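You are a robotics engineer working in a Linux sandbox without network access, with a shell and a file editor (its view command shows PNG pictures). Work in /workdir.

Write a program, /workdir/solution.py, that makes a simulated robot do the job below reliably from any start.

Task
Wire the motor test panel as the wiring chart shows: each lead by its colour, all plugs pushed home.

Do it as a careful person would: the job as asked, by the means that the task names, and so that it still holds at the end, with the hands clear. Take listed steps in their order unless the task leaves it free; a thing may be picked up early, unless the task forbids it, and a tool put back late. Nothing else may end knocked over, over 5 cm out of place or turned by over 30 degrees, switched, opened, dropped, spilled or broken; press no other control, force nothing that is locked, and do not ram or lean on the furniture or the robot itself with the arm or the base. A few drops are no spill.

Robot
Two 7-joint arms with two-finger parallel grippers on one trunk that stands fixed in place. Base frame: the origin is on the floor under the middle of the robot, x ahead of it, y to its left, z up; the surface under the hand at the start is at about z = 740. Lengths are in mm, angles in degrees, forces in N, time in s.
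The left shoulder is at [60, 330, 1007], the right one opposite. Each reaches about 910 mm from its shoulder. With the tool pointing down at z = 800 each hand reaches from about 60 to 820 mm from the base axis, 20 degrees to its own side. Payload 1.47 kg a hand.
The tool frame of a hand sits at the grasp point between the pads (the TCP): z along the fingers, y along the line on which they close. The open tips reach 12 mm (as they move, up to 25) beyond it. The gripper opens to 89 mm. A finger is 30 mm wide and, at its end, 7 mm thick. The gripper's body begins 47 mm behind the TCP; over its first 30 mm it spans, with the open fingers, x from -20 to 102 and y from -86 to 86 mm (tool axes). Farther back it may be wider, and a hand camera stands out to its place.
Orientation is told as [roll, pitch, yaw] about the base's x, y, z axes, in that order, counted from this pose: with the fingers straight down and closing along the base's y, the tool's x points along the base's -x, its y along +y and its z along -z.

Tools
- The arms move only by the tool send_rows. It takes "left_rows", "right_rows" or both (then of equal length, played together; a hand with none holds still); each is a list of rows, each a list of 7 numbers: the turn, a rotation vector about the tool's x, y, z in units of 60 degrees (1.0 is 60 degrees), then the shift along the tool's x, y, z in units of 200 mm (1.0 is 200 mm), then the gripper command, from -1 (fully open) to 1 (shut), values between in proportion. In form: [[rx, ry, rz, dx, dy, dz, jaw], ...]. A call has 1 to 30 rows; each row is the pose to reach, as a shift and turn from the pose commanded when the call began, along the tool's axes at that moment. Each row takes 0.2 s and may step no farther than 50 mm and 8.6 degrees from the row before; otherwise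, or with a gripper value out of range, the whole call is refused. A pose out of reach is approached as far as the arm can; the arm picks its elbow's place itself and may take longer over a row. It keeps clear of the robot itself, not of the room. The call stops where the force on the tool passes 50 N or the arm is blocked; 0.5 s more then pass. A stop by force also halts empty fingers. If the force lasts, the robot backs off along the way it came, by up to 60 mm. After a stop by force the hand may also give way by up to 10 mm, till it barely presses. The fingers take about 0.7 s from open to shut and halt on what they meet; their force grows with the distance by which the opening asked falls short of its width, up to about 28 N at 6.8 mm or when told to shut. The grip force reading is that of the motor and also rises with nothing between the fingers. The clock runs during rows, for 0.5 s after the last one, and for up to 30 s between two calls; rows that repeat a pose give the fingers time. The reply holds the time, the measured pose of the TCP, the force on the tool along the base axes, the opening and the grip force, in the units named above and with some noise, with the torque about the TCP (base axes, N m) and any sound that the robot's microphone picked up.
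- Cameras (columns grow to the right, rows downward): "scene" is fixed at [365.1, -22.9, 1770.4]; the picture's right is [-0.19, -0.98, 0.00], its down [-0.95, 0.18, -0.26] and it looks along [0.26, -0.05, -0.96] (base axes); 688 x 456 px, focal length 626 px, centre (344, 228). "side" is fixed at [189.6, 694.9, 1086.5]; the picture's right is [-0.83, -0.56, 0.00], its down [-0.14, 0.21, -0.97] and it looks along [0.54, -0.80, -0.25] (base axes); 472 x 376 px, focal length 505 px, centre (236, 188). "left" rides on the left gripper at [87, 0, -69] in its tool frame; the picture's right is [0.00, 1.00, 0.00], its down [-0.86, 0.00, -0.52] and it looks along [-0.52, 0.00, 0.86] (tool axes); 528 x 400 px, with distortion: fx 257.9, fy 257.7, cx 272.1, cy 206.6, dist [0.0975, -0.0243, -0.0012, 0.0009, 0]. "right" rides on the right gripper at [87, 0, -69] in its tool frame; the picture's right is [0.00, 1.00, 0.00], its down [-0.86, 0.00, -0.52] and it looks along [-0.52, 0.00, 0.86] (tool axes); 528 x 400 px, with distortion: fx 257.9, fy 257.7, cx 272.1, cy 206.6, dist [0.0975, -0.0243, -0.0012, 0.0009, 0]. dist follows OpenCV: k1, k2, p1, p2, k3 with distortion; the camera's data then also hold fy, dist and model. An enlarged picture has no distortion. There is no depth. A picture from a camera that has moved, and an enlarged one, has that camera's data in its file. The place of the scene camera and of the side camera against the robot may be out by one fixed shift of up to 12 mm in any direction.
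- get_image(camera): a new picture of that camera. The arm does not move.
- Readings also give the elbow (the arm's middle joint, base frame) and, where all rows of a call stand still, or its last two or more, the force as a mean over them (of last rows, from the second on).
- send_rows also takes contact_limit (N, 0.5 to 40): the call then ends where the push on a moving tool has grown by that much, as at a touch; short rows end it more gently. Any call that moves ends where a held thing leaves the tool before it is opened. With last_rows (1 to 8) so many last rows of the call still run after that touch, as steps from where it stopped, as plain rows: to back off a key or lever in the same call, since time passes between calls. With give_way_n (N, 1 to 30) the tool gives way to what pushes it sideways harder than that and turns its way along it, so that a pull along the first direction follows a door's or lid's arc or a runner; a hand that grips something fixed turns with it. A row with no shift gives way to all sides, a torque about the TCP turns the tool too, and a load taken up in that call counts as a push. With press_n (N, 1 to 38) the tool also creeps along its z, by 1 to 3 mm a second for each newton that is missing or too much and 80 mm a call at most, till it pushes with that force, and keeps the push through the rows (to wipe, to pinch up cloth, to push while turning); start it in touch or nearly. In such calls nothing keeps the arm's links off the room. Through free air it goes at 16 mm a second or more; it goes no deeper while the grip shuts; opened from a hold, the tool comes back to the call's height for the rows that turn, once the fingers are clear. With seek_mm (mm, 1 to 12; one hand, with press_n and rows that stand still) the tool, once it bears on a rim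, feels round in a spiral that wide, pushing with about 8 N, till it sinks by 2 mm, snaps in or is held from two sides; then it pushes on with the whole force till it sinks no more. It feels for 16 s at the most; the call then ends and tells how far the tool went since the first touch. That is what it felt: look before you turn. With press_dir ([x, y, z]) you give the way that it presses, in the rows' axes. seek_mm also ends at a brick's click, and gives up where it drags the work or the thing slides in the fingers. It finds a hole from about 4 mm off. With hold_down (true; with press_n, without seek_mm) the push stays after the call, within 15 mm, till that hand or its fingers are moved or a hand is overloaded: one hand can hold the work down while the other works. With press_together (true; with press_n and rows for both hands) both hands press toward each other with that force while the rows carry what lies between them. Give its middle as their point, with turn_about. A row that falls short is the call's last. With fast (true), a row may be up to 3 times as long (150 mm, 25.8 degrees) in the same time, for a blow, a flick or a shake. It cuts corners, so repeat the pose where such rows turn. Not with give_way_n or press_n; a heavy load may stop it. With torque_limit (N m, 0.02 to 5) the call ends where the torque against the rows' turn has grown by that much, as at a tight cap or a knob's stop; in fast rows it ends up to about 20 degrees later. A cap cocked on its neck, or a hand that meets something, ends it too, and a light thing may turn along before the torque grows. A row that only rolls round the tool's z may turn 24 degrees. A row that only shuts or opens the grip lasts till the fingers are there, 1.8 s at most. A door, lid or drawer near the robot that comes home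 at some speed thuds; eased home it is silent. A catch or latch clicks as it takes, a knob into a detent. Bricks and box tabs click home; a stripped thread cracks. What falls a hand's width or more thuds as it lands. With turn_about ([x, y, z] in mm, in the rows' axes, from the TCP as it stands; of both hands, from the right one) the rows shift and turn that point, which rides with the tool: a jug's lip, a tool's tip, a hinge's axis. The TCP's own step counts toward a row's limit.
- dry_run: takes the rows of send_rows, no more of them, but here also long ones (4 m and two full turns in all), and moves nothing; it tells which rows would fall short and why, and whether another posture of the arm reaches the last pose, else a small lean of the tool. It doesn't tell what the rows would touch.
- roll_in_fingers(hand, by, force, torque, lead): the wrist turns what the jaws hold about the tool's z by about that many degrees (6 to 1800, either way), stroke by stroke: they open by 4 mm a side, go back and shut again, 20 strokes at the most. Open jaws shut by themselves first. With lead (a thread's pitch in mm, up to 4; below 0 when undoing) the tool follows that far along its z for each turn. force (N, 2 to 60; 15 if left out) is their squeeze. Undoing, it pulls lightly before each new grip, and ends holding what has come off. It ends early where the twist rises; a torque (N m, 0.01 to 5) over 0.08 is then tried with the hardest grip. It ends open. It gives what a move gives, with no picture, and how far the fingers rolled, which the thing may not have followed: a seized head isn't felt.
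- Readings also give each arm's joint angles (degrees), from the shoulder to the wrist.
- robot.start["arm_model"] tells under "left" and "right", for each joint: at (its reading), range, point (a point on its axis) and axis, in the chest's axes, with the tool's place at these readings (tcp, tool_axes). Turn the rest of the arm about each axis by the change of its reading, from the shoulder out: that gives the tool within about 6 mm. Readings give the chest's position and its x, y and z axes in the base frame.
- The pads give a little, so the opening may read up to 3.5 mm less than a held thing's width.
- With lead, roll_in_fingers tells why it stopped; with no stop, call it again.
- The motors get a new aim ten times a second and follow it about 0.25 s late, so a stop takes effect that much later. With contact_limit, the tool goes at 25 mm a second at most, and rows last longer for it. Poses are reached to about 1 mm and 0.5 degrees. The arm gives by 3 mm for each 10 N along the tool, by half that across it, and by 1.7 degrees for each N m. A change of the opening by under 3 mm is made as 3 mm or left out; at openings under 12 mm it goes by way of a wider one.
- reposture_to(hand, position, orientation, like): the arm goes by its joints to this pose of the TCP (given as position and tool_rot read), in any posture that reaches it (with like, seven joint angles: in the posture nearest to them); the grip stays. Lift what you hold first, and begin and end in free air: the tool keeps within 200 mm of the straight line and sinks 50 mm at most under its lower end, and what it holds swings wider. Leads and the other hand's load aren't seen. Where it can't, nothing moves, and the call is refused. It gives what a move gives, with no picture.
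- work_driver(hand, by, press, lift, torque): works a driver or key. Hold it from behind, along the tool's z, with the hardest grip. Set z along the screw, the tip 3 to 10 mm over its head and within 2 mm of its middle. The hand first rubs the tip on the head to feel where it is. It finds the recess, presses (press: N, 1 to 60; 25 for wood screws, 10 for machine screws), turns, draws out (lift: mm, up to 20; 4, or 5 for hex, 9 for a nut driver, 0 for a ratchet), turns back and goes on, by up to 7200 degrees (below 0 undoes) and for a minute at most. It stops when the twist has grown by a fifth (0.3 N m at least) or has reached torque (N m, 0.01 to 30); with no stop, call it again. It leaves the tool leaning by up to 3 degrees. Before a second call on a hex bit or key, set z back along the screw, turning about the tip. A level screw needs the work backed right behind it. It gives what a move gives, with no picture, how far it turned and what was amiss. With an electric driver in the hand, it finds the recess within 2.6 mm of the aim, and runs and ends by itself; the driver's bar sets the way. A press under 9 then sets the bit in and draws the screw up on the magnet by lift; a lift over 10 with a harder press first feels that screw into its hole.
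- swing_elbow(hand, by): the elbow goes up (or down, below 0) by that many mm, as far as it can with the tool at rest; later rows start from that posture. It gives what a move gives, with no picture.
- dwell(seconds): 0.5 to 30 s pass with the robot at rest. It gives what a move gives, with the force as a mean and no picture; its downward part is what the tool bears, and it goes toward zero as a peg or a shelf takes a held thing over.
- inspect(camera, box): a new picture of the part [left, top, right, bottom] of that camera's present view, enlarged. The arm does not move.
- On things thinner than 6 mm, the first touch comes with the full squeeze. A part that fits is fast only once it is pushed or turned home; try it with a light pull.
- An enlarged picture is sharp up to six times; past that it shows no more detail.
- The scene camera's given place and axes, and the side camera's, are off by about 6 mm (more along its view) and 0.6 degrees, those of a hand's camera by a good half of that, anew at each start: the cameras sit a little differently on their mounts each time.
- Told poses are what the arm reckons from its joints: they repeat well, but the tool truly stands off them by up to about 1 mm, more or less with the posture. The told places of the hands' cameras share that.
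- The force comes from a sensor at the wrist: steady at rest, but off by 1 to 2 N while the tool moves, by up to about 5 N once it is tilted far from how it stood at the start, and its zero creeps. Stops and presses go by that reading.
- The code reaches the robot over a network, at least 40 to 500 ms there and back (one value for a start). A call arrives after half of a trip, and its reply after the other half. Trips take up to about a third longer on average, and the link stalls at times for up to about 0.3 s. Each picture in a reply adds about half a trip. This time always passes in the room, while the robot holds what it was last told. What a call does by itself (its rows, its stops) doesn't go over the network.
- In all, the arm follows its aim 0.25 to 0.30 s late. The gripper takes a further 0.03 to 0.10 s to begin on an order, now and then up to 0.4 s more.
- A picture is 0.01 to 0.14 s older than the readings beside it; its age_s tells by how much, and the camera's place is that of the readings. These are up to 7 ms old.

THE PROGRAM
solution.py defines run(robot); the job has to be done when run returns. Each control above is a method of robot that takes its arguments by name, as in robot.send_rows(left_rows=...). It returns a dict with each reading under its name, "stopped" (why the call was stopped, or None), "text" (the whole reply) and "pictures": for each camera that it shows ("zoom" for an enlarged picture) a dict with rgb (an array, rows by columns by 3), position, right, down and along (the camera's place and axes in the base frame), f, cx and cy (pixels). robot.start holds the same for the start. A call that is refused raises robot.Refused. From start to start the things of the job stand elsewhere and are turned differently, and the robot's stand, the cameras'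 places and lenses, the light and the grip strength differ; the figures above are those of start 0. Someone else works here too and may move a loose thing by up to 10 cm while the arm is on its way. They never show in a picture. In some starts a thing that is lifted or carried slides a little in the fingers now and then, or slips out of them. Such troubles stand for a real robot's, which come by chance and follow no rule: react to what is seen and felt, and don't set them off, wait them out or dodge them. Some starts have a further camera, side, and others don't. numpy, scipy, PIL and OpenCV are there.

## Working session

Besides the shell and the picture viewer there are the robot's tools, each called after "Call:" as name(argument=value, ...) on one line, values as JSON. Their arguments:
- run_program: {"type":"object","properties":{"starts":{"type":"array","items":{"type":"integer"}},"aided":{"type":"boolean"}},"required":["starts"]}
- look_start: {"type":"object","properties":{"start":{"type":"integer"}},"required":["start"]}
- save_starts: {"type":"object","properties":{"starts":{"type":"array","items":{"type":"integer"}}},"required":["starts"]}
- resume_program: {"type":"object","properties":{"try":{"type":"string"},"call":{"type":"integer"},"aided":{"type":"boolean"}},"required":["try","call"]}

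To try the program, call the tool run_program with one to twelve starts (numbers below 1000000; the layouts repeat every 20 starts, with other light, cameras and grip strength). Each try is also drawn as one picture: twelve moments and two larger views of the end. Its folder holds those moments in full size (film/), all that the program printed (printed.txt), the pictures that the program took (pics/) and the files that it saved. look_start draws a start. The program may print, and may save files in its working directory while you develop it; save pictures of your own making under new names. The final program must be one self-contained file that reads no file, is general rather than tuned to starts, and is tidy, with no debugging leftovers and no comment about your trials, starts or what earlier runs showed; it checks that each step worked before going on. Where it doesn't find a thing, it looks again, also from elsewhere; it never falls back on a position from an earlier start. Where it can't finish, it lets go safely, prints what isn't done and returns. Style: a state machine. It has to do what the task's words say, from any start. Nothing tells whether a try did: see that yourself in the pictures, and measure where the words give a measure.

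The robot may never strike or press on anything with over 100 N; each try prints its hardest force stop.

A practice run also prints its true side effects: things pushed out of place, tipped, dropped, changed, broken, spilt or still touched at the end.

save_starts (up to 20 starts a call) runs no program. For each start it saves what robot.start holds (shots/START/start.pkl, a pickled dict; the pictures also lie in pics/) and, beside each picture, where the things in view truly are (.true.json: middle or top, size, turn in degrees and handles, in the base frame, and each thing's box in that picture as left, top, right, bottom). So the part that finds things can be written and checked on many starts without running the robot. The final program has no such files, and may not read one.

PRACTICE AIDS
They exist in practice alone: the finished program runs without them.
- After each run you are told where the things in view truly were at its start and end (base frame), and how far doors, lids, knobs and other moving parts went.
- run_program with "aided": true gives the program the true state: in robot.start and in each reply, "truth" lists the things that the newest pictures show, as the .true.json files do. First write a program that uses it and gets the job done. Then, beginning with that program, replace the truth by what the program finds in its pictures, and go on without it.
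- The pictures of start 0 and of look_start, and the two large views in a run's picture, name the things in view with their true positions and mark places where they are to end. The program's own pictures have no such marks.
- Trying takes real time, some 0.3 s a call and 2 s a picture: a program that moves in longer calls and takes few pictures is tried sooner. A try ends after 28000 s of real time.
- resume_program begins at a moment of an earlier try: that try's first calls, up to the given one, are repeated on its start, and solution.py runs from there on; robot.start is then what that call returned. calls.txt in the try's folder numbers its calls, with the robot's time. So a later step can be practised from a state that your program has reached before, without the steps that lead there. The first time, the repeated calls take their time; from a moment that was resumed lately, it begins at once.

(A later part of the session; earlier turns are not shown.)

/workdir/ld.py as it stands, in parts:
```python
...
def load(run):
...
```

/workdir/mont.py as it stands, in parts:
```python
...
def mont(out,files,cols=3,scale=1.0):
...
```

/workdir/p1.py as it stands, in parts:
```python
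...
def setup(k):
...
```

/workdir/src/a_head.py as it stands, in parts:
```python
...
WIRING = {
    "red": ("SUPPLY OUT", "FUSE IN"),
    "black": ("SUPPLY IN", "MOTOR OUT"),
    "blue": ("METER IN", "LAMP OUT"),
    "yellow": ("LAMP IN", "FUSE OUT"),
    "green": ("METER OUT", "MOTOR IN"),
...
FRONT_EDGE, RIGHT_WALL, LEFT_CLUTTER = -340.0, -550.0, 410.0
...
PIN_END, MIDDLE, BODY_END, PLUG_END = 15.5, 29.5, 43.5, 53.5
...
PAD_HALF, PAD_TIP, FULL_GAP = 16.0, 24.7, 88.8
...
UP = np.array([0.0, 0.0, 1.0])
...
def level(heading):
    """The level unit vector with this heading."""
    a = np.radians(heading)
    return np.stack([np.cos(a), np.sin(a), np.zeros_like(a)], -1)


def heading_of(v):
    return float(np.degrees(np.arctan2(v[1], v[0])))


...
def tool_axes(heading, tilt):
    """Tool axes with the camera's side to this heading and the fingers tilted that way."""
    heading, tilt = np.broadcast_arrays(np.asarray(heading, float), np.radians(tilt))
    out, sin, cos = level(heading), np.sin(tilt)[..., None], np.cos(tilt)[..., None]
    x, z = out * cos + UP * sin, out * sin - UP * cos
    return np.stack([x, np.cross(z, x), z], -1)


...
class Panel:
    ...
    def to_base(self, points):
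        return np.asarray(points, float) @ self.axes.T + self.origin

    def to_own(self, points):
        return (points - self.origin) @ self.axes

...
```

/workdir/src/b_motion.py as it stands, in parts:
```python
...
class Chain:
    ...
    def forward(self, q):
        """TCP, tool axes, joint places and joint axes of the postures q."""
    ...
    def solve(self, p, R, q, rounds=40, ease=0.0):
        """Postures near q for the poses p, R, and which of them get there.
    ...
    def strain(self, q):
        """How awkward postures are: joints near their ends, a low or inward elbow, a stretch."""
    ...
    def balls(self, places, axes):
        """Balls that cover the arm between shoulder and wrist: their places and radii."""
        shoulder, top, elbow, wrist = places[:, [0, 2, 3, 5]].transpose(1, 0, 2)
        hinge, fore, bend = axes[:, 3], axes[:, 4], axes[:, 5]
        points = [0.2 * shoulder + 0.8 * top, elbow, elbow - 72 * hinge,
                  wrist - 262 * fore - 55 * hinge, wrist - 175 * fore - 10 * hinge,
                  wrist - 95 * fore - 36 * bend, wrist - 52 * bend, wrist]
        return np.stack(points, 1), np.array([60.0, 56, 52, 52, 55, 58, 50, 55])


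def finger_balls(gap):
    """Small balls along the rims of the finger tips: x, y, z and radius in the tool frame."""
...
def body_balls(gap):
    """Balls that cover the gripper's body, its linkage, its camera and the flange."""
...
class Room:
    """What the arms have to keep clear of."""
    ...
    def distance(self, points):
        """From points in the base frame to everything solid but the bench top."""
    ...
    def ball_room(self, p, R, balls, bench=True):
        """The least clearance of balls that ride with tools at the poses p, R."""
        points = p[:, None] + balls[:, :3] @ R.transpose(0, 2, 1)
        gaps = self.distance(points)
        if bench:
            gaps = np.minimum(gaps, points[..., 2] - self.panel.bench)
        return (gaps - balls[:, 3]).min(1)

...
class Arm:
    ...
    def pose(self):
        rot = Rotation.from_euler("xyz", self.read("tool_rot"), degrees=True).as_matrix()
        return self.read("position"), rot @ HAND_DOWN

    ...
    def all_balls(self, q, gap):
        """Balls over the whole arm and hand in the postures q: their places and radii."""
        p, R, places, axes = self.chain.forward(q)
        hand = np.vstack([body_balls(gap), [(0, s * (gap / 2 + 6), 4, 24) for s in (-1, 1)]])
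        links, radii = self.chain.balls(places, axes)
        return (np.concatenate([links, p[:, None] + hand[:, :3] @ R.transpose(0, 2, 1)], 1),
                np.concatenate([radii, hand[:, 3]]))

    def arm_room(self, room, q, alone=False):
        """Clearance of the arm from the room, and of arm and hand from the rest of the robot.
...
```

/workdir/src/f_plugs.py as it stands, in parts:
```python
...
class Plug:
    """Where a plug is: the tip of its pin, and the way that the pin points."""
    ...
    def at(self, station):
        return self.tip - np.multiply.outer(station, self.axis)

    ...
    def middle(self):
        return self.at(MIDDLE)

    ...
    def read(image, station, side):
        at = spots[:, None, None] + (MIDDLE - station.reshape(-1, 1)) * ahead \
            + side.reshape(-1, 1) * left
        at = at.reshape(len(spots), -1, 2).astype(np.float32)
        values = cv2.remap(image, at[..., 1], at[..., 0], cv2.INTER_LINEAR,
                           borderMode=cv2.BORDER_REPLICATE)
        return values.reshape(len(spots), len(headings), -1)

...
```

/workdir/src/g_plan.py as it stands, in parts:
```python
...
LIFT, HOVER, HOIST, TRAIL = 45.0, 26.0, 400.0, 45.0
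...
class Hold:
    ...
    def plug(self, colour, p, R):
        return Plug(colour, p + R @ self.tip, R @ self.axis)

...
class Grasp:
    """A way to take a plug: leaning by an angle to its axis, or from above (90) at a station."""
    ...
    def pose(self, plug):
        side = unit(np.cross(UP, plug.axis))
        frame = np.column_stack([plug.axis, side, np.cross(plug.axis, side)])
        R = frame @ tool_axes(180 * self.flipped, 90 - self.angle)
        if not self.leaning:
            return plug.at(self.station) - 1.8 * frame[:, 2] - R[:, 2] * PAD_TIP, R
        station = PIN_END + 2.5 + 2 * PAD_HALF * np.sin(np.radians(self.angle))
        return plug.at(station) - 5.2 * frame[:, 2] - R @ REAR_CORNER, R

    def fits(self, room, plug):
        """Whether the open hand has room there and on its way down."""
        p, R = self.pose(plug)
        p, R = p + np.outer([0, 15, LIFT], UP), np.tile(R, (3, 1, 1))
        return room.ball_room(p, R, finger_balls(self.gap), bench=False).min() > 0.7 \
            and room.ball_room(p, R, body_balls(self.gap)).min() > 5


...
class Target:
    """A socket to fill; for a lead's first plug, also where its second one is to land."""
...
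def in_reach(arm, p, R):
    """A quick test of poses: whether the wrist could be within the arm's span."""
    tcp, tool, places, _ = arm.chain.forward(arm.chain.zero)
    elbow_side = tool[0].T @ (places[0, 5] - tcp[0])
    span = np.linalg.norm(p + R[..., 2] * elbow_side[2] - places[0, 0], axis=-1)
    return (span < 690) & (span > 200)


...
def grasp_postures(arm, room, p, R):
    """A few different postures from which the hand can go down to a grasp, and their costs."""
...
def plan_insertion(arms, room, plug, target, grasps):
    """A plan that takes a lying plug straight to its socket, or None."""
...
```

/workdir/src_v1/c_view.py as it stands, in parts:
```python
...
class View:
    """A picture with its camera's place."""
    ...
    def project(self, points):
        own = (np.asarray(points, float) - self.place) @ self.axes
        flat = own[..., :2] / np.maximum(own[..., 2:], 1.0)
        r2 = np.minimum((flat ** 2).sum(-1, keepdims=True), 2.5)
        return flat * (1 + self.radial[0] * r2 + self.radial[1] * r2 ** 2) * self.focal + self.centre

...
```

```bash
cd /workdir && cp -r src src_v2 && python3 - <<'E'
import re
s=open('src/g_plan.py').read()
old=s[s.index("        R = frame @ tool_axes(180 * self.flipped, 90 - self.angle)"):s.index("    def fits(self")]
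new='''        sign = -1 if self.flipped else 1
        R = frame @ tool_axes(180 * self.flipped, sign * (90 - self.angle))
        if not self.leaning:
            return plug.at(self.station) - 1.8 * frame[:, 2] - R[:, 2] * PAD_TIP, R
        station = max(36.5, PIN_END - 4.5 + 2 * PAD_HALF * np.sin(np.radians(self.angle)))
        return plug.at(station) - 5.2 * frame[:, 2] - R @ [-sign * PAD_HALF, 0, PAD_TIP], R

'''
s=s.replace(old,new); open('src/g_plan.py','w').write(s)
E
cat > p3.py <<'E'
exec(open('p1.py').read().split("if __name__")[0])
G=[Grasp(35),Grasp(45),Grasp(55),Grasp(55,flipped=True),Grasp(65,flipped=True),Grasp(75,flipped=True)]
out=[]
for k in map(int,sys.argv[2:]):
    arms,panel,T=setup(k); print('start',k,panel.pose); filled=[]
    for a in arms: a.chain.wall=panel.to_base([0,RIGHT_WALL,0])[1]
    for c,socks in WIRING.items():
        room=Room(panel,filled)
        for t in [t for t in T if t['name'].startswith(c)][:2]:
            a=level(t['yaw']-90); plug=Plug(c,np.array(t['centre'])+a*26.5,a); t0=time.time()
            row=[]
            for so in socks:
                for g in G:
                    pl=plan_insertion(arms,room,plug,Target(so),[g]); row.append(pl.way.cost if pl else np.inf)
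            out.append((k,c,plug.middle,heading_of(a),row))
            print(f'  {c:6} {plug.middle.round()} h{heading_of(a):4.0f}: '+' '.join(('%4.1f'%x if x<99 else '   -')+(' |' if i==5 else '') for i,x in enumerate(row))+f' ({time.time()-t0:.0f}s)',flush=True)
        filled+=socks
    pickle.dump(out,open(sys.argv[1],'wb'))
E
(OMP_NUM_THREADS=1 timeout 560 python3 p3.py a.pk 0 1 2 3 4 5 6 7 8 9 > a.out 2>&1 &  OMP_NUM_THREADS=1 timeout 560 python3 p3.py b.pk 10 11 12 13 14 15 16 17 18 19 > b.out 2>&1; wait); cat a.out b.out | head -150
```

```text
start 0 [640. -30. 785.   0.]
  red    [ 501. -177.  746.] h-180:  3.5  1.8  3.0  1.5  2.8    - |  4.6  0.9  1.7  1.1  1.2  1.5 (2s)
  red    [ 501. -220.  746.] h-180:  2.3  1.8  3.2  1.6  2.9    - |  2.3  1.8  2.0  1.1  1.3  1.6 (2s)
  black  [633. 300. 746.] h-150:    -    -    -    -    -    - |    -    -    -    -    -    - (0s)
  black  [654. 264. 746.] h-150:    -    -    -    -    -    - |    -    -    -    -    -    - (0s)
  blue   [ 687. -235.  746.] h 163:    -    -    -    -    -    - |    -    -    -    -    -    - (0s)
  blue   [ 674. -276.  746.] h 163:    -    -    -    -    -    - |    -    -    -    -    -    - (0s)
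  yellow [477. 111. 746.] h 156:    -  2.3  4.6    -  1.2  1.8 |    -  2.5  2.9    -  2.5  2.8 (2s)
  yellow [459.  72. 746.] h 156:    -    -  2.0    -    -  2.0 |    -    -  2.4    -    -  2.7 (1s)
  green  [ 604. -389.  746.] h 174:    -    -    -    -  2.0  1.6 |    -    -    -    -  2.4  2.6 (1s)
  green  [ 599. -432.  746.] h 174:    -    -    -    -  1.6  1.7 |    -    -    -    -  3.1  3.2 (1s)
start 1 [540. -80. 785.   0.]
  red    [ 371. -246.  746.] h 156:  0.8  1.4  3.1  1.7  3.0    - |  0.4  0.7  1.4  1.1  1.5  2.5 (2s)
  red    [ 356. -287.  746.] h 155:  0.8  1.4  3.0  1.7  3.1    - |  0.7  0.8  1.4  1.5  1.4  2.7 (2s)
  black  [432. 171. 746.] h 161:    -    -  2.6  2.4  4.4    - |    -    -  1.3  1.3  1.6  3.6 (2s)
  black  [418. 130. 746.] h 161:    -  1.2  2.3  2.3  3.3    - |    -  0.4  1.3  1.2  1.3  2.0 (2s)
  blue   [ 555. -256.  746.] h-168:    -    -    -    -    -    - |    -    -    -    -    -    - (0s)
  blue   [ 565. -298.  746.] h-167:    -    -  2.2    -    -  2.5 |    -    -    -    -    -  3.7 (0s)
  yellow [401.  58. 746.] h 152:    -  0.4  1.4    -  1.6  1.5 |    -  1.7  2.5    -  2.5  3.9 (3s)
  yellow [381.  20. 746.] h 152:    -    -    -    -    -    - |    -    -    -    -    -    - (0s)
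  green  [ 431. -344.  746.] h-155:  0.7  0.7  1.8  1.2  1.3  1.6 |  3.1  3.3  5.7  2.5  2.6  2.8 (2s)
  green  [ 450. -389.  746.] h-148:  0.7  0.7  1.6  1.1  1.2  1.6 |  3.3  3.3  7.5  2.8  2.6  2.9 (2s)
start 2 [540.  70. 785.   0.]
  red    [ 448. -200.  746.] h-167:  2.9  2.4  3.2  1.4  2.7    - |  2.5  2.9  2.8  1.2  1.5  1.8 (2s)
  red    [ 458. -242.  746.] h-167:  3.0  1.3  2.7  1.3  2.7    - |  1.8  1.2  3.0  1.3  1.4  2.6 (2s)
  black  [478. 420. 746.] h 145:    -    -    -    -    -    - |    -    -    -    -  2.9  4.4 (0s)
  black  [453. 385. 746.] h 145:    -    -    -    -  4.5    - |    -    -  5.4    -  2.0    - (1s)
  blue   [376. -84. 746.] h-157:    -  0.3  1.2    -  1.7  2.5 |    -  3.1  4.6    -  4.3  4.9 (2s)
  blue   [ 392. -124.  746.] h-157:  2.0  0.4  1.3  1.2  1.7  2.9 |  3.2  3.4  5.9  3.9  4.3  6.2 (3s)
  yellow [525. 283. 746.] h 177:    -    -    -    -    -  5.6 |    -    -    -    -    -    - (0s)
  yellow [524. 240. 746.] h 177:    -    -    -    -    -  4.9 |    -    -    -    -    -  3.0 (0s)
  green  [ 582. -318.  746.] h-145:    -    -  2.1  1.4  1.2  1.4 |    -    -    -  2.8  5.9  6.7 (1s)
  green  [ 607. -353.  746.] h-145:    -    -  2.0  1.2  1.2  1.5 |    -    -  6.7  2.7  4.2  6.7 (1s)
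start 3 [540.  20. 785.   0.]
  red    [ 402. -234.  746.] h 162:  2.4  3.3  3.6  1.5  2.9    - |  2.0  2.7  4.2  1.1  1.3  1.9 (2s)
  red    [ 389. -275.  746.] h 161:  2.5  2.7  4.5  1.6  3.0    - |  2.7  2.6  3.3  1.5  1.3  2.0 (2s)
  black  [384. 327. 746.] h-152:    -    -  4.4  3.6    -    - |    -    -  1.7  1.4  3.2  4.4 (1s)
  black  [404. 289. 746.] h-152:    -    -  3.5  3.5  6.9    - |    -    -  1.6  1.4  3.2  4.3 (1s)
  blue   [383. -34. 746.] h-175:    -    -    -    -    -    - |    -    -    -    -    -    - (0s)
  blue   [387. -77. 746.] h-175:    -    -  1.3    -  2.2  3.0 |    -    -  4.1    -  5.0  4.5 (1s)
  yellow [581. 225. 746.] h 154:    -    -    -    -    -    - |    -    -    -    -    -    - (0s)
  yellow [562. 186. 746.] h 154:    -    -    -    -    -    - |    -    -    -    -    -    - (0s)
  green  [ 538. -307.  746.] h 157:  8.1  4.8  5.4  1.6  1.6  1.7 |  6.3  4.1  4.1  5.2  2.3  2.8 (2s)
  green  [ 527. -357.  746.] h 162: 10.6  3.9  3.5  1.5  1.5  2.0 | 22.7 13.9 11.2  6.4  2.6  7.7 (2s)
start 4 [590. -80. 785.   0.]
  red    [ 463. -217.  746.] h 171:  0.8  0.9  2.6  1.5  2.8    - |  1.0  0.4  1.4  1.2  1.4  2.4 (2s)
  red    [ 456. -261.  746.] h 170:  0.6  0.9  2.6  1.5  2.8    - |  0.5  0.4  1.5  1.3  1.4  2.5 (2s)
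  black  [532. 248. 746.] h 164:    -    -    -    -    -    - |    -    -    -    -  3.2  3.6 (0s)
  black  [520. 207. 746.] h 164:    -    -    -    -    -    - |    -    -    -    -  1.5    - (1s)
  blue   [ 648. -251.  746.] h-179:    -    -    -    -    -    - |    -    -    -    -    -    - (0s)
  blue   [ 649. -294.  746.] h-179:    -    -    -    -    -    - |    -    -    -    -    -    - (0s)
  yellow [656. 136. 746.] h-176:    -    -    -    -    -    - |    -    -    -    -    -    - (0s)
  yellow [659.  93. 746.] h-177:    -    -    -    -    -    - |    -    -    -    -    -    - (0s)
  green  [ 502. -364.  746.] h-165:  1.4  0.9  1.8  1.1  1.2  1.4 |  5.7  5.6  4.6  2.4  2.5  2.7 (2s)
  green  [ 513. -405.  746.] h-165:  1.6  1.1  2.3  1.1  1.2  1.4 | 12.0  3.9  4.7  2.4  2.5  2.7 (2s)
start 5 [540.  20. 785.   0.]
  red    [ 572. -225.  746.] h-176:    -    -    -    -    -    - |    -    -    -    -    -    - (0s)
  red    [ 575. -268.  746.] h-176:    -    -    -    -    -    - |    -    -    -    -    -    - (0s)
  black  [372. 204. 746.] h-150:    -  1.9  4.6  3.7  6.5    - |    -    -  1.9  1.7  2.3  2.3 (2s)
  black  [393. 168. 746.] h-150:    -  2.1  4.6  3.6  6.4    - |    -  0.7  1.5  1.4  2.6  1.9 (2s)
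  blue   [414. -89. 746.] h 155:    -    -  2.0  1.5  2.0  3.4 |    -    -  4.0  3.7  4.6  5.6 (2s)
  blue   [ 396. -128.  746.] h 155:  1.5  1.3  3.1  1.6  2.1  3.3 |  1.6  1.8  4.1  3.7  3.7  5.3 (2s)
  yellow [455. 250. 746.] h-163:    -    -    -    -  3.4    - |    -    -    -    -  2.8  3.1 (1s)
  yellow [467. 208. 746.] h-163:    -    -    -    -    -  5.2 |    -    -    -    -  2.4  2.6 (1s)
  green  [ 576. -322.  746.] h 177:    -    -  3.5  1.5  1.5  1.6 |    -    - 11.3  2.5  6.5  3.0 (1s)
  green  [ 574. -365.  746.] h 177:    -    -  3.0  1.5  1.5  1.9 |    -    -  8.0  2.6  3.7  3.0 (1s)
start 6 [540.  20. 785.   0.]
  red    [ 354. -237.  746.] h-171:  1.2  1.5  3.9  1.5  2.8    - |  2.1  2.2  2.9  1.2  1.7  2.1 (2s)
  red    [ 361. -280.  746.] h-171:  2.4  1.3  3.1  1.5  2.8    - |  1.1  1.4  3.4  1.3  1.4  2.6 (2s)
  black  [552. 373. 746.] h-176:    -    -    -    -    -    - |    -    -    -    -    -    - (0s)
  black  [555. 330. 746.] h-176:    -    -    -    -    -    - |    -    -    -    -    -    - (0s)
  blue   [390. -57. 746.] h 154:    -  1.3  1.7  1.6  2.0  3.0 |    -  1.0  4.0  3.7  3.6  5.6 (2s)
  blue   [371. -96. 746.] h 154:  1.5  1.0  1.6  1.9  2.0  3.1 |  1.3  1.1  4.0  3.7  3.5  4.4 (2s)
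  yellow [383. 174. 746.] h-156:    -  1.0  1.6  1.4  3.1  2.0 |    -  3.8  2.5  2.3  2.4  2.6 (2s)
  yellow [400. 135. 746.] h-156:    -    -  1.9    -  1.8  2.2 |    -    -  4.8  2.2  2.3  3.3 (2s)
  green  [ 460. -262.  746.] h-152:  0.9  0.8  1.8  1.1  1.4  1.8 |  8.7  5.9  9.9  2.5  2.6  3.2 (2s)
  green  [ 480. -300.  746.] h-152:  1.6  0.8  1.8  1.2  1.2  1.6 |  6.9  9.6  8.1  2.5  2.7  3.2 (2s)
start 7 [640.  70. 785.   0.]
  red    [ 514. -215.  746.] h 156:  2.3  2.7  3.8  2.0  2.8    - |  2.2  2.0  2.7  1.3  1.3  2.0 (2s)
  red    [ 496. -255.  746.] h 156:  4.4  4.2  4.9  2.0  2.9    - |  4.1  3.5  3.9  1.3  1.4  3.4 (2s)
  black  [500. 397. 746.] h-153:    -    -    -    -  5.2    - |    -    -    -    -  1.9    - (0s)
  black  [520. 359. 746.] h-153:    -    -    -    -  5.0    - |    -    -    -    -  1.6    - (1s)
  blue   [474.  -0. 746.] h-161:    -    -    -    -    -    - |    -    -    -    -    -    - (0s)
  blue   [487. -41. 746.] h-161:    -    -  1.4    -    -  2.5 |    -    -    -    -    -  7.5 (0s)
  yellow [593. 287. 746.] h-157:    -    -    -    -    -  8.0 |    -    -    -    -    -    - (0s)
  yellow [609. 247. 746.] h-157:    -    -    -    -    -  8.3 |    -    -    -    -    -    - (0s)
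  green  [ 600. -280.  746.] h 176:    -    -    -    -  1.5  1.6 |    -    -    -    -  3.4  4.9 (0s)
  green  [ 597. -322.  746.] h 175:    -    -  5.8  2.0  1.5  1.6 |    -    - 15.6  3.7  5.7  5.5 (1s)
start 8 [540.  20. 785.   0.]
  red    [ 367. -132.  746.] h-165:    -  1.0  2.6  1.5  2.8    - |    -  0.4  1.7  1.1  1.4  1.8 (3s)
  red    [ 377. -174.  746.] h-165:  0.9  1.1  2.5  1.4  2.8    - |  0.7  0.6  1.9  1.4  1.4  2.3 (4s)
  black  [450. 226. 746.] h-158:    -    -    -    -  6.1    - |    -    -    -    -  1.6  5.4 (1s)
  black  [466. 187. 746.] h-158:    -    -    -    -    -    - |    -    -    -    -    -    - (0s)
  blue   [ 493. -146.  746.] h-177:    -    -    -    -    -    - |    -    -    -    -    -    - (0s)
  blue   [ 495. -189.  746.] h-176:    -  1.5  3.4  1.4  1.8  2.6 |    -  1.8  6.1  4.1 10.8  4.8 (1s)
  yellow [398. 135. 746.] h 161:    -    -  1.9    -  1.5  5.7 |    -    -  2.7    -  2.5  2.7 (2s)
  yellow [384.  94. 746.] h 161:    -    -    -    -    -    - |    -    -    -    -    -    - (0s)
  green  [ 446. -239.  746.] h-163:  2.3  1.0  1.9  1.3  1.4  1.9 |  3.6  4.0  5.9  2.5  2.6  4.5 (2s)
  green  [ 459. -280.  746.] h-163:  1.1  0.8  1.9  1.2  1.5  1.5 |  5.3  9.5  9.3  2.4  2.5  2.8 (2s)
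start 9 [590.  20. 785.   0.]
  red    [ 445. -142.  746.] h 165:  0.9  1.4  2.7  1.6  3.0    - |  0.4  0.3  1.6  1.2  1.3  1.9 (2s)
  red    [ 433. -183.  746.] h 165:  0.8  3.2  2.9  1.6  3.0    - |  0.6  2.0  1.5  1.2  1.3  1.7 (2s)
  black  [502. 240. 746.] h 161:    -    -    -    -  4.7    - |    -    -    -    -  1.4  3.8 (1s)
  black  [488. 199. 746.] h 161:    -    -    -    -  5.0    - |    -    -  2.0    -  1.8    - (1s)
  blue   [ 627. -177.  746.] h 159:    -    -    -    -    -    - |    -    -    -    -    -    - (0s)
  blue   [ 612. -217.  746.] h 159:    -    -    -    -    -  2.9 |    -    -    -    -    -  4.8 (0s)
  yellow [407. 214. 746.] h 177:    -  0.6  3.2  1.5  2.9  4.9 |    -  1.6  2.4  2.2  5.3  2.6 (2s)
  yellow [405. 172. 746.] h 177:    -  1.0  2.2  1.5  2.5  2.4 |    -  1.8  2.3  2.3  2.2  3.2 (2s)
  green  [ 584. -329.  746.] h-180:    -    -  3.4  1.5  1.5  1.5 |    -    -  7.0  2.5  5.8  2.9 (1s)
  green  [ 584. -372.  746.] h-180:    -    -  3.1  1.5  1.5  1.5 |    -    -  6.5  2.6  3.5  3.0 (1s)
start 10 [540.  20. 785.   0.]
  red    [ 387. -249.  746.] h-172:  1.8  1.9  3.3  1.5  2.8    - |  1.5  2.0  3.3  1.2  1.4  2.5 (2s)
  red    [ 393. -291.  746.] h-172:  1.9  1.1  2.8  1.4  2.7    - |  1.1  1.2  2.8  1.3  1.4  2.2 (2s)
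  black  [452. 257. 746.] h-168:    -    -    -    -  6.2    - |    -    -    -    -  2.4  4.9 (1s)
  black  [462. 215. 746.] h-168:    -    -    -    -  6.1    - |    -    -    -    -  3.9  5.5 (1s)
  blue   [359. -46. 746.] h-165:    -    -    -    -    -    - |    -    -    -    -    -    - (0s)
  blue   [370. -88. 746.] h-165:    -  3.3  1.3    -  1.9  2.6 |    -  1.5  4.3    -  5.1  4.6 (2s)
  yellow [571. 222. 746.] h-158:    -    -    -    -    -    - |    -    -    -    -    -    - (0s)
  yellow [589. 184. 746.] h-155:    -    -    -    -    -    - |    -    -    -    -    -    - (0s)
  green  [ 577. -340.  746.] h 175:    -    -  3.5  1.5  1.5  1.6 |    -    -  6.9  2.3  6.8  2.9 (1s)
  green  [ 574. -383.  746.] h 175:    -    -  3.0  1.6  1.5  1.6 |    -    -  7.6  3.4  3.6  3.2 (1s)
start 11 [590.  70. 785.   0.]
  red    [ 435. -182.  746.] h-151:  1.2  1.0  2.4  1.3  2.6    - |  1.9  1.1  1.3  1.1  1.5  2.0 (3s)
  red    [ 456. -219.  746.] h-151:  2.5  1.0  2.4  1.3  2.6    - |  1.2  0.8  2.7  1.2  1.6  2.3 (2s)
  black  [507. 351. 746.] h-177:    -    -    -    -    -    - |    -    -    -    -    -  4.5 (0s)
  black  [509. 308. 746.] h-177:    -    -    -    -    -    - |    -    -    -    -  2.3  4.4 (1s)
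  blue   [656. -99. 746.] h-148:    -    -    -    -    -    - |    -    -    -    -    -    - (0s)
  blue   [ 679. -134.  746.] h-147:    -    -    -    -    -    - |    -    -    -    -    -    - (0s)
  yellow [411. 233. 746.] h 170:    -  0.7  3.0  1.3  3.3  4.7 |    -  1.7  2.4  2.4  2.3    - (2s)
  yellow [404. 191. 746.] h 170:    -  0.6  3.9    -  2.5  2.8 |    -  1.5  2.3    -  2.5  2.4 (2s)
  green  [ 527. -332.  746.] h 169:    -  3.2  3.2  1.5  1.4  1.8 |    -    - 14.1  4.3  4.2  7.6 (1s)
  green  [ 518. -374.  746.] h 169:    -    -  3.2  2.6  2.0  2.1 |    -    -  9.2  9.0  7.3  9.3 (1s)
start 12 [540. -30. 785.   0.]
  red    [ 359. -300.  746.] h-146:  1.1  1.0  3.2  1.4  2.6    - |  1.3  0.8  2.3  1.3  1.7  2.6 (2s)
  red    [ 383. -335.  746.] h-146:  1.0  0.9  2.5  1.3  2.6    - |  0.7  0.8  2.7  1.2  1.8  2.9 (2s)
  black  [447. 151. 746.] h 152:    -  1.4  2.4    -  3.3    - |    -  0.4  1.2    -  1.4  5.2 (2s)
  black  [419. 121. 746.] h 143:    -  1.0  2.3    -    -    - |    -  0.3  1.3    -    -  2.0 (2s)
  blue   [ 400. -136.  746.] h 154:  1.6  1.8  3.1  1.8  2.5  3.0 |  1.2  1.2  3.3  1.9  7.2  3.7 (2s)
  blue   [ 381. -175.  746.] h 154:  1.6  1.8  2.8  1.8  2.2  2.9 |  3.4  1.2  3.4  1.9  2.5  3.4 (2s)
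  yellow [606. 177. 746.] h 149:    -    -    -    -    -    - |    -    -    -    -    -    - (0s)
  yellow [584. 140. 746.] h 149:    -    -    -    -    -    - |    -    -    -    -    -    - (0s)
  green  [ 572. -417.  746.] h-155:    -    -  1.9  1.2  1.2  1.4 |    -    -  5.8  2.5  2.6  6.4 (1s)
  green  [ 590. -456.  746.] h-155:    -    -  1.9  1.3  1.2  1.4 |    -    -  4.2  2.7  2.8  3.0 (1s)
start 13 [540.  20. 785.   0.]
  red    [ 390. -256.  746.] h-145:  1.1  0.9  2.4  1.3  2.6    - |  1.4  0.4  1.7  1.3  1.7  2.5 (4s)
  red    [ 414. -291.  746.] h-145:  1.1  0.9  2.4  1.2  2.6    - |  0.7  0.8  2.6  1.1  1.7  2.9 (2s)
  black  [603. 274. 746.] h-180:    -    -    -    -    -    - |    -    -    -    -    -    - (0s)
  black  [588. 234. 746.] h-180:    -    -    -    -    -    - |    -    -    -    -    -    - (0s)
  blue   [ 553. -174.  746.] h 172:    -    -  4.6    -    -  2.7 |    -    -  4.5    -    -  4.9 (0s)
  blue   [ 547. -217.  746.] h 172:    -    -  4.5    -    -  2.9 |    -    -  5.1    -    -  4.7 (0s)
```

```bash
cd /workdir && cat > p4.py <<'E'
exec(open('p1.py').read().split("if __name__")[0])
D=pickle.load(open('a.pk','rb'))+pickle.load(open('b.pk','rb'))
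from collections import defaultdict
L=defaultdict(list)
for k,c,m,h,row in D: L[k,c].append((m,h,np.array(row)))
print(len(L))
for name,idx in (('35',[0,6]),('35+45',[0,1,6,7]),('nonflip',[0,1,2,6,7,8]),('flip',[3,4,5,9,10,11]),('all',range(12))):
    print(name,sum(min(r[list(idx)].min() for _,_,r in v)<6 for v in L.values()))
S={}
for (k,c),v in L.items():
    if min(r.min() for _,_,r in v)<6: continue
    if k not in S: S[k]=setup(k)
    arms,panel,T=S[k]; room=Room(panel,[])
    for m,h,r in v:
        plug=Plug(c,m+MIDDLE*level(h),level(h)); s=f'{k} {c} own {panel.to_own(m)[:2].round()} x{m[0]:.0f} h{h:.0f}: '
        for g in (Grasp(75,flipped=True),Grasp(82,flipped=True),Grasp(90,36,flipped=True),Grasp(90,36)):
            p,R=g.pose(plug); P=p+np.outer([0,15,LIFT],UP); RR=np.tile(R,(3,1,1))
            s+=f'| f{room.ball_room(P,RR,finger_balls(26),bench=False).min():.0f} b{room.ball_room(P,RR,body_balls(26)).min():.0f} '
            s+=''.join('.' if not in_reach(a,p,R) else str(len(grasp_postures(a,room,p,R)[0])) for a in arms)
        print(s)
E
python3 p4.py
```

```text
100
35 31
35+45 48
nonflip 67
flip 83
all 83
0 black own [ -7. 330.] x633 h-150: | f52 b22 0.| f54 b27 1.| f52 b30 1.| f52 b37 2.
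0 black own [ 14. 294.] x654 h-150: | f85 b28 0.| f85 b38 0.| f79 b40 1.| f79 b40 2.
0 blue own [  47. -205.] x687 h163: | f33 b-11 ..| f33 b3 .3| f35 b14 .3| f35 b32 .2
0 blue own [  34. -246.] x674 h163: | f69 b1 .3| f69 b15 .3| f63 b26 .3| f63 b40 .2
3 yellow own [ 41. 205.] x581 h154: | f33 b0 0.| f33 b14 0.| f30 b25 0.| f30 b29 1.
3 yellow own [ 22. 166.] x562 h154: | f-5 b1 0.| f-5 b5 1.| f-7 b4 1.| f-7 b4 2.
4 blue own [  58. -171.] x648 h-179: | f3 b-26 .3| f3 b-11 .3| f3 b0 .3| f3 b0 .3
4 blue own [  59. -214.] x649 h-179: | f41 b-27 .3| f41 b-12 .3| f41 b-1 .2| f41 b37 .3
4 yellow own [ 66. 216.] x656 h-176: | f43 b-33 0.| f43 b-18 0.| f36 b-7 0.| f36 b38 1.
4 yellow own [ 69. 173.] x659 h-177: | f4 b-36 ..| f4 b-21 0.| f5 b-10 0.| f5 b2 0.
5 red own [  32. -245.] x572 h-176: | f71 b-2 .3| f71 b13 .3| f67 b24 .3| f67 b40 .3
5 red own [  35. -288.] x575 h-176: | f71 b-5 .2| f71 b10 .3| f64 b21 .3| f64 b40 .3
6 black own [ 12. 353.] x552 h-176: | f29 b11 0.| f30 b16 0.| f29 b16 0.| f29 b16 1.
6 black own [ 15. 310.] x555 h-176: | f72 b13 0.| f73 b28 0.| f72 b39 1.| f72 b40 1.
7 yellow own [-47. 217.] x593 h-157: | f45 b39 2.| f45 b38 2.| f48 b40 3.| f48 b40 3.
7 yellow own [-31. 177.] x609 h-157: | f5 b28 1.| f5 b27 3.| f8 b28 1.| f8 b28 2.
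10 yellow own [ 31. 202.] x571 h-158: | f30 b6 0.| f30 b20 0.| f33 b30 0.| f33 b30 2.
10 yellow own [ 49. 164.] x589 h-155: | f-5 b-8 0.| f-7 b-2 0.| f-5 b-1 0.| f-5 b-1 1.
11 blue own [  66. -169.] x656 h-148: | f-2 b-17 ..| f-2 b-4 .3| f-6 b-0 .3| f-6 b-0 .2
11 blue own [  89. -204.] x679 h-147: | f17 b-37 ..| f17 b-24 .3| f11 b-13 .2| f11 b24 .1
12 yellow own [ 66. 207.] x606 h149: | f36 b-18 0.| f36 b-4 0.| f32 b6 0.| f32 b32 1.
12 yellow own [ 44. 170.] x584 h149: | f-1 b-2 0.| f-1 b-1 1.| f-5 b0 1.| f-5 b0 2.
13 black own [ 63. 254.] x603 h-180: | f47 b-30 0.| f46 b-16 0.| f40 b-4 0.| f40 b40 0.
13 black own [ 48. 214.] x588 h-180: | f41 b-17 0.| f41 b-2 0.| f41 b9 0.| f41 b37 2.
16 black own [ 18. 320.] x558 h-164: | f62 b15 0.| f63 b29 0.| f62 b40 0.| f62 b40 0.
16 black own [ 30. 279.] x570 h-164: | f73 b4 0.| f73 b18 0.| f66 b29 0.| f66 b40 0.
17 yellow own [ 30. 204.] x670 h-155: | f32 b10 1.| f32 b23 1.| f35 b33 0.| f35 b33 1.
17 yellow own [ 48. 165.] x688 h-155: | f-5 b-7 ..| f-7 b-2 0.| f-4 b-0 0.| f-4 b-0 0.
18 yellow own [ 42. 226.] x632 h-167: | f53 b-9 0.| f52 b6 0.| f54 b17 0.| f54 b40 0.
18 yellow own [ 52. 184.] x642 h-167: | f13 b-18 0.| f13 b-3 0.| f15 b8 0.| f15 b11 1.
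19 black own [ 37. 350.] x627 h-174: | f32 b-6 0.| f33 b8 0.| f32 b11 0.| f32 b11 0.
19 black own [ 41. 307.] x631 h-174: | f65 b-10 0.| f65 b5 0.| f58 b16 0.| f58 b40 0.
19 blue own [  81. -184.] x671 h167: | f13 b-44 ..| f13 b-30 .2| f15 b-18 .3| f15 b11 .2
19 blue own [  71. -226.] x661 h167: | f36 b-35 .3| f36 b-20 .2| f30 b-9 .2| f30 b38 .2
```

```bash
cd /workdir && cat > t1.py <<'E'
exec(open('p1.py').read().split("if __name__")[0])
arms,panel,T=setup(13); room=Room(panel,[]); arm=arms[0]
plug=Plug('',np.array([603,274,746])+MIDDLE*level(180.),level(180.))
for g in (Grasp(90,36),Grasp(90,36,True),Grasp(75,flipped=True)):
    p,R=g.pose(plug); p=p+UP*LIFT
    q=arm.random.uniform(arm.chain.low,arm.chain.high,(30,7))
    q,_=arm.chain.solve(p,R,q,22); q,ok=arm.chain.solve(p,R,q,14,ease=.3)
    q=q[ok]; pts,rad=arm.all_balls(q,40.)
    print(p,ok.sum())
    for i in range(min(6,len(q))): print(np.degrees(q[i]).round(),arm.arm_room(room,q[i:i+1],True).round(),(room.distance(pts[i,:8])-rad[:8]).round(),arm.chain.forward(q[i])[2][0,5].round(),arm.chain.strain(q[i]).round(1))
E
python3 t1.py
```

```text
[609.5 274.  813.9] 12
[ 65.  71. -83. 102.  72.  80. 146.] [-44.] [427. 430. 411. -44.  42.  90. 167. 167.] [ 547.  231. 1061.] [0.3]
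[ 65.  71. -84. 102.  73.  80. 145.] [-44.] [426. 429. 410. -44.  43.  90. 167. 167.] [ 547.  231. 1061.] [0.3]
[ 127.  -64. -102.  103.  -66.   74. -136.] [15.] [142. 103. 175.  15.  56. 130. 122.  71.] [ 555.  327. 1061.] [0.1]
[ 63.  60. -75. 103.  62.  70. 149.] [-53.] [418. 430. 437. -53.  35.  88. 171. 163.] [ 544.  235. 1061.] [0.]
[ 47.  37. -48. 106.  34.  52. 163.] [-53.] [376. 384. 431. -53.  31.  96. 189. 147.] [ 537.  252. 1061.] [1.9]
[  25.   68.  -53.   54. -130.  -77.  -17.] [-107.] [ 293.  260.  290. -107.  -71.  -16.   54.   66.] [ 682.  296. 1061.] [1.2]
[609.5 274.  813.9] 17
[ -15.   71.   63.   55.  121.  -80. -148.] [-46.] [150. 168. 229. -19. -46. -25.  53.  74.] [ 674.  234. 1061.] [1.9]
[-53.  67.  81. 103. -69.  77.  45.] [22.] [131.  88. 160.  22.  60. 132. 120.  69.] [ 556.  328. 1061.] [0.2]
[127. -68. -99. 103. -70.  77.  45.] [23.] [130.  86. 157.  23.  60. 133. 120.  69.] [ 556.  328. 1061.] [0.2]
[-54.  81.  91. 102. -81.  89.  48.] [37.] [ 99.  37. 100.  49.  76. 141. 116.  66.] [ 559.  330. 1061.] [1.1]
[-54.  70.  83. 102. -72.  79.  46.] [27.] [124.  77. 148.  27.  63. 134. 119.  69.] [ 557.  329. 1061.] [0.3]
[ 165.  -70. -120.   55.  124.  -79. -149.] [-49.] [154. 171. 233. -26. -49. -27.  54.  73.] [ 674.  235. 1061.] [4.]
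[606.35 274.   813.8 ] 8
[ 29.  41. -30.  89.  21.  72.  -8.] [-111.] [ 332.  331.  375. -111.  -25.   47.  146.  131.] [ 597.  264. 1072.] [0.]
[ 138.  -68. -104.   85.  -58.   91.   38.] [-14.] [117.  88. 161. -14.   1.  77. 121.  75.] [ 612.  320. 1068.] [0.2]
[ 53.  71. -79.  85.  63.  95. -28.] [-100.] [ 390.  384.  365. -100.  -14.   39.  120.  139.] [ 606.  238. 1069.] [0.4]
[-5. 37. 13. 89. -7. 69. 10.] [-96.] [270. 263. 329. -96. -21.  58. 161. 108.] [ 598.  287. 1072.] [0.]
[-18.  41.  31.  89. -18.  71.  17.] [-88.] [238. 229. 299. -88. -19.  62. 153.  99.] [ 600.  296. 1071.] [0.]
[137. -81. -90.  84. -71. 102.  42.] [15.] [ 85.  44. 104.  42.  15.  85. 114.  70.] [ 616.  325. 1067.] [1.1]
```

View /workdir/start0/pics/000_scene.png

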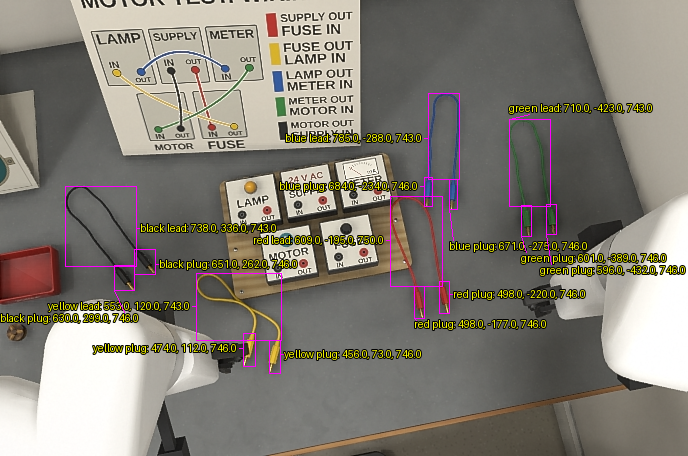

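View /workdir/start0/pics/000_side.png

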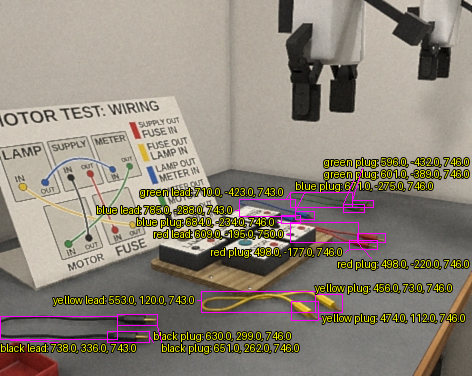

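```bash
cd /workdir && cat > t1.py <<'E'
exec(open('p1.py').read().split("if __name__")[0])
for k in (0,13):
  arms,panel,T=setup(k)
  for arm in arms:
    p,R,pl,ax=arm.chain.forward(arm.joints)
    print(k,arm.side); print(np.hstack([pl[0],ax[0]]).round(2)); print(arm.chain.balls(pl,ax)[0][0].round())
E
python3 t1.py; cat src/x_arm.py; cat t8.py t9.py
```

```text
0 left
[[  59.97  329.92 1007.2     0.      0.     -1.  ]
 [  59.97  329.92 1007.2     0.64    0.77    0.  ]
 [  12.87  369.33 1293.7     0.16   -0.13   -0.98]
 [  58.87  346.43 1304.4     0.45    0.89   -0.05]
 [ 370.59  186.05 1283.22   -0.85    0.45    0.28]
 [ 370.59  186.05 1283.22    0.47    0.88   -0.  ]
 [ 438.01  150.28 1186.46   -0.      0.      1.  ]]
[[  22.  361. 1236.]
 [  59.  346. 1304.]
 [  26.  282. 1308.]
 [ 568.   20. 1213.]
 [ 515.   99. 1235.]
 [ 434.  112. 1257.]
 [ 346.  140. 1283.]
 [ 371.  186. 1283.]]
0 right
[[  60.23 -330.08 1007.2     0.      0.      1.  ]
 [  60.23 -330.08 1007.2     0.9     0.44    0.  ]
 [ -17.66 -171.92 1241.2    -0.27    0.54    0.8 ]
 [  30.06 -179.06 1261.98    0.32    0.83   -0.45]
 [ 362.29 -283.97 1305.82    0.92   -0.4    -0.07]
 [ 362.29 -283.97 1305.82    0.4     0.92    0.  ]
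 [ 431.91 -314.04 1208.73   -0.      0.     -1.  ]]
[[  -2. -204. 1194.]
 [  30. -179. 1262.]
 [   7. -239. 1295.]
 [ 105. -226. 1350.]
 [ 199. -223. 1323.]
 [ 261. -279. 1313.]
 [ 342. -332. 1306.]
 [ 362. -284. 1306.]]
13 left
[[  59.87  329.82 1007.1     0.      0.     -1.  ]
 [  59.87  329.82 1007.1     0.62    0.78    0.  ]
 [  -7.97  383.79 1286.95    0.23   -0.18   -0.96]
 [  38.43  364.41 1301.98    0.4     0.91   -0.08]
 [ 354.77  219.92 1253.11   -0.84    0.4     0.35]
 [ 354.77  219.92 1253.11    0.43    0.9    -0.  ]
 [ 423.11  187.11 1155.97    0.     -0.      1.  ]]
[[   6.  373. 1231.]
 [  38.  364. 1302.]
 [   9.  299. 1308.]
 [ 554.   64. 1165.]
 [ 498.  140. 1192.]
 [ 419.  149. 1220.]
 [ 332.  173. 1253.]
 [ 355.  220. 1253.]]
13 right
[[  60.13 -330.18 1007.1     0.      0.      1.  ]
 [  60.13 -330.18 1007.1    -0.85    0.52    0.  ]
 [   7.49 -416.52 1282.05   -0.18   -0.29    0.94]
 [  52.28 -394.12 1297.67   -0.49    0.85    0.17]
 [ 358.54 -225.02 1328.22    0.85    0.51   -0.13]
 [ 358.54 -225.02 1328.22   -0.52    0.86   -0.  ]
 [ 423.78 -185.68 1231.33    0.      0.     -1.  ]]
[[  18. -399. 1227.]
 [  52. -394. 1298.]
 [  88. -456. 1285.]
 [ 163. -406. 1353.]
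 [ 215. -323. 1350.]
 [ 297. -305. 1341.]
 [ 385. -270. 1328.]
 [ 359. -225. 1328.]]
def run(robot):
    robot=Spy(robot); link=Link(robot)
    L,R=Arm(link,'left'),Arm(link,'right'); L.other,R.other=R,L
    panel=find_panel([View(p) for p in link.last['pictures'].values()])[0]; room=Room(panel); print(panel.pose)
    E=Eye(L)
    for q in ([25,45,0,75,0,40,0],[40,30,0,60,0,40,90]):
        L.park(room)
        print(R.repose(np.radians(q)),R.pose[0],np.degrees(R.joints))
        pl=R.chain.forward(R.joints)[2][0]; print(pl)
        robot.get_image(camera='scene')
        mid=(pl[3]+pl[5])/2
        for hs,sl in (((60,90,120),(80,70)),((90,120,150),(40,50))):
            if L.look_at(room,mid,430,hs,sl): E.crop([0,0],E.size)
from common import *
import re,sys
from multiprocessing import Pool
def mounts(run):
    t=open(f'runs/{run}/printed.txt').read().split('\n')[1]
    a=re.findall(r'array\(\[(.*?)\]\)',t); return {s:np.array([float(x) for x in m.split(',')]) for s,m in zip(('left','right'),a)}
cases=[]
for r in (0,1,7,9):
    run=f'013_start{r}'; M=mounts(run); txt=open(f'runs/{run}/printed.txt').read().split('\n')
    S=load(run); 
    cur=None
    for l in txt:
        m=re.match(r'-- \d+s #(\d+) (\w+) (\w+)',l)
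        if m: cur=(int(m[1]),m[2],m[3]); k=0
        m=re.match(r'   (hold|refit) .* at \[(.*?)\] h(-?\d+) p(-?\d+) err \[(.*?)\] tilt (\d+)',l)
        if m:
            s=[s for s in S if s['n']>cur[0]][k]; k+=1
            at=np.array(m[2].split(),float); h,p=float(m[3]),np.radians(float(m[4])); ax=level(h)*np.cos(p)+UP*np.sin(p)
            truth=at-np.array(m[5].split(),float)
            cases.append((run,s['n'],cur[1]+m[1],cur[2],s['cam'],View(s,M[s['cam']]),Plug(cur[2],at+26.5*ax,ax),truth))
O=OUTLINE.copy()
def f(c):
    out=[]
    for ins,insw in ((0,0),(0.3,0),(0.3,0.2),(0.5,0.3)):
        OUTLINE[:]=O; OUTLINE[:,0]+=ins*O[:,3]; OUTLINE[:,1]-=insw*O[:,4]
        v,g=c[5],c[6]; sight=unit(g.middle-v.place); side=unit(np.cross(sight,g.axis))
        p=fit_plug(g,[v],[sight*4,side,np.cross(side,sight)*1.5],[side*3,sight*1.5],13)
        out.append((p.at(26.5)-c[7])@sight)
    return out
with Pool(8) as P: R=np.array(P.map(f,cases))
for key in (2,3,4,0):
    for val in sorted({c[key] for c in cases}):
        m=np.array([c[key]==val for c in cases]); print(val,m.sum(),np.median(R[m],0),R[m].std(0))
from common import *
ims=[]
for r in (0,1,7,9):
    run=f'013_start{r}'; panel,M=runcal(run); S=[s for s in load(run) if s['tag']=='SURVEY'][-8:]
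    for v in (stitch(S[:4],M),stitch(S[4:],M)):
        t=time.time(); print(run,v.side,{(u,c):n for c in WIRING if c!='black' for u,n in leads_over(v,panel,c).items() if n},round(time.time()-t,1))
        ims.append(v.rgb[:,:,::-1])
for run in RUNS:
    panel,V=calviews(run,('wide',))
    print(run,[{(u[:3],c[:3]):n for c in WIRING if c!='black' for u,n in leads_over(v,panel,c).items() if n} for v in V])
mont('v/m.png',[ims[2],ims[3],ims[4],ims[7]],2,0.7)
```

```bash
cd /workdir && python3 - <<'E'
s=open('src/b_motion.py').read()
s=s.replace("""        hinge, fore, bend = axes[:, 3], axes[:, 4], axes[:, 5]
""","""        hinge, fore, bend = axes[:, 3], axes[:, 4], axes[:, 5]
        fore = fore * np.sign((fore * (wrist - elbow)).sum(1, keepdims=True))
""")
open('src/b_motion.py','w').write(s)
E
cat > t1.py <<'E'
exec(open('p1.py').read().split("if __name__")[0])
ims=[]
for k in (0,3,7,13):
  st=pickle.load(open(f'shots/{k}/start.pkl','rb')); v=View(st['pictures']['scene']); im=v.rgb[:,:,::-1].copy()
  arms,panel,T=setup(k)
  for arm in arms:
    p,R,pl,ax=arm.chain.forward(arm.joints); B,r=arm.chain.balls(pl,ax)
    for b,rr in zip(B[0],r):
        d=(b-v.place)@v.axes[:,2]
        if d>50: cv2.circle(im,tuple(int(x) for x in v.project(b)),int(rr*v.focal[0]/d),(0,0,255),1)
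  ims.append(im)
mont('v/m.png',ims,2,1.0)
E
python3 t1.py
```

```text
(no output)
```

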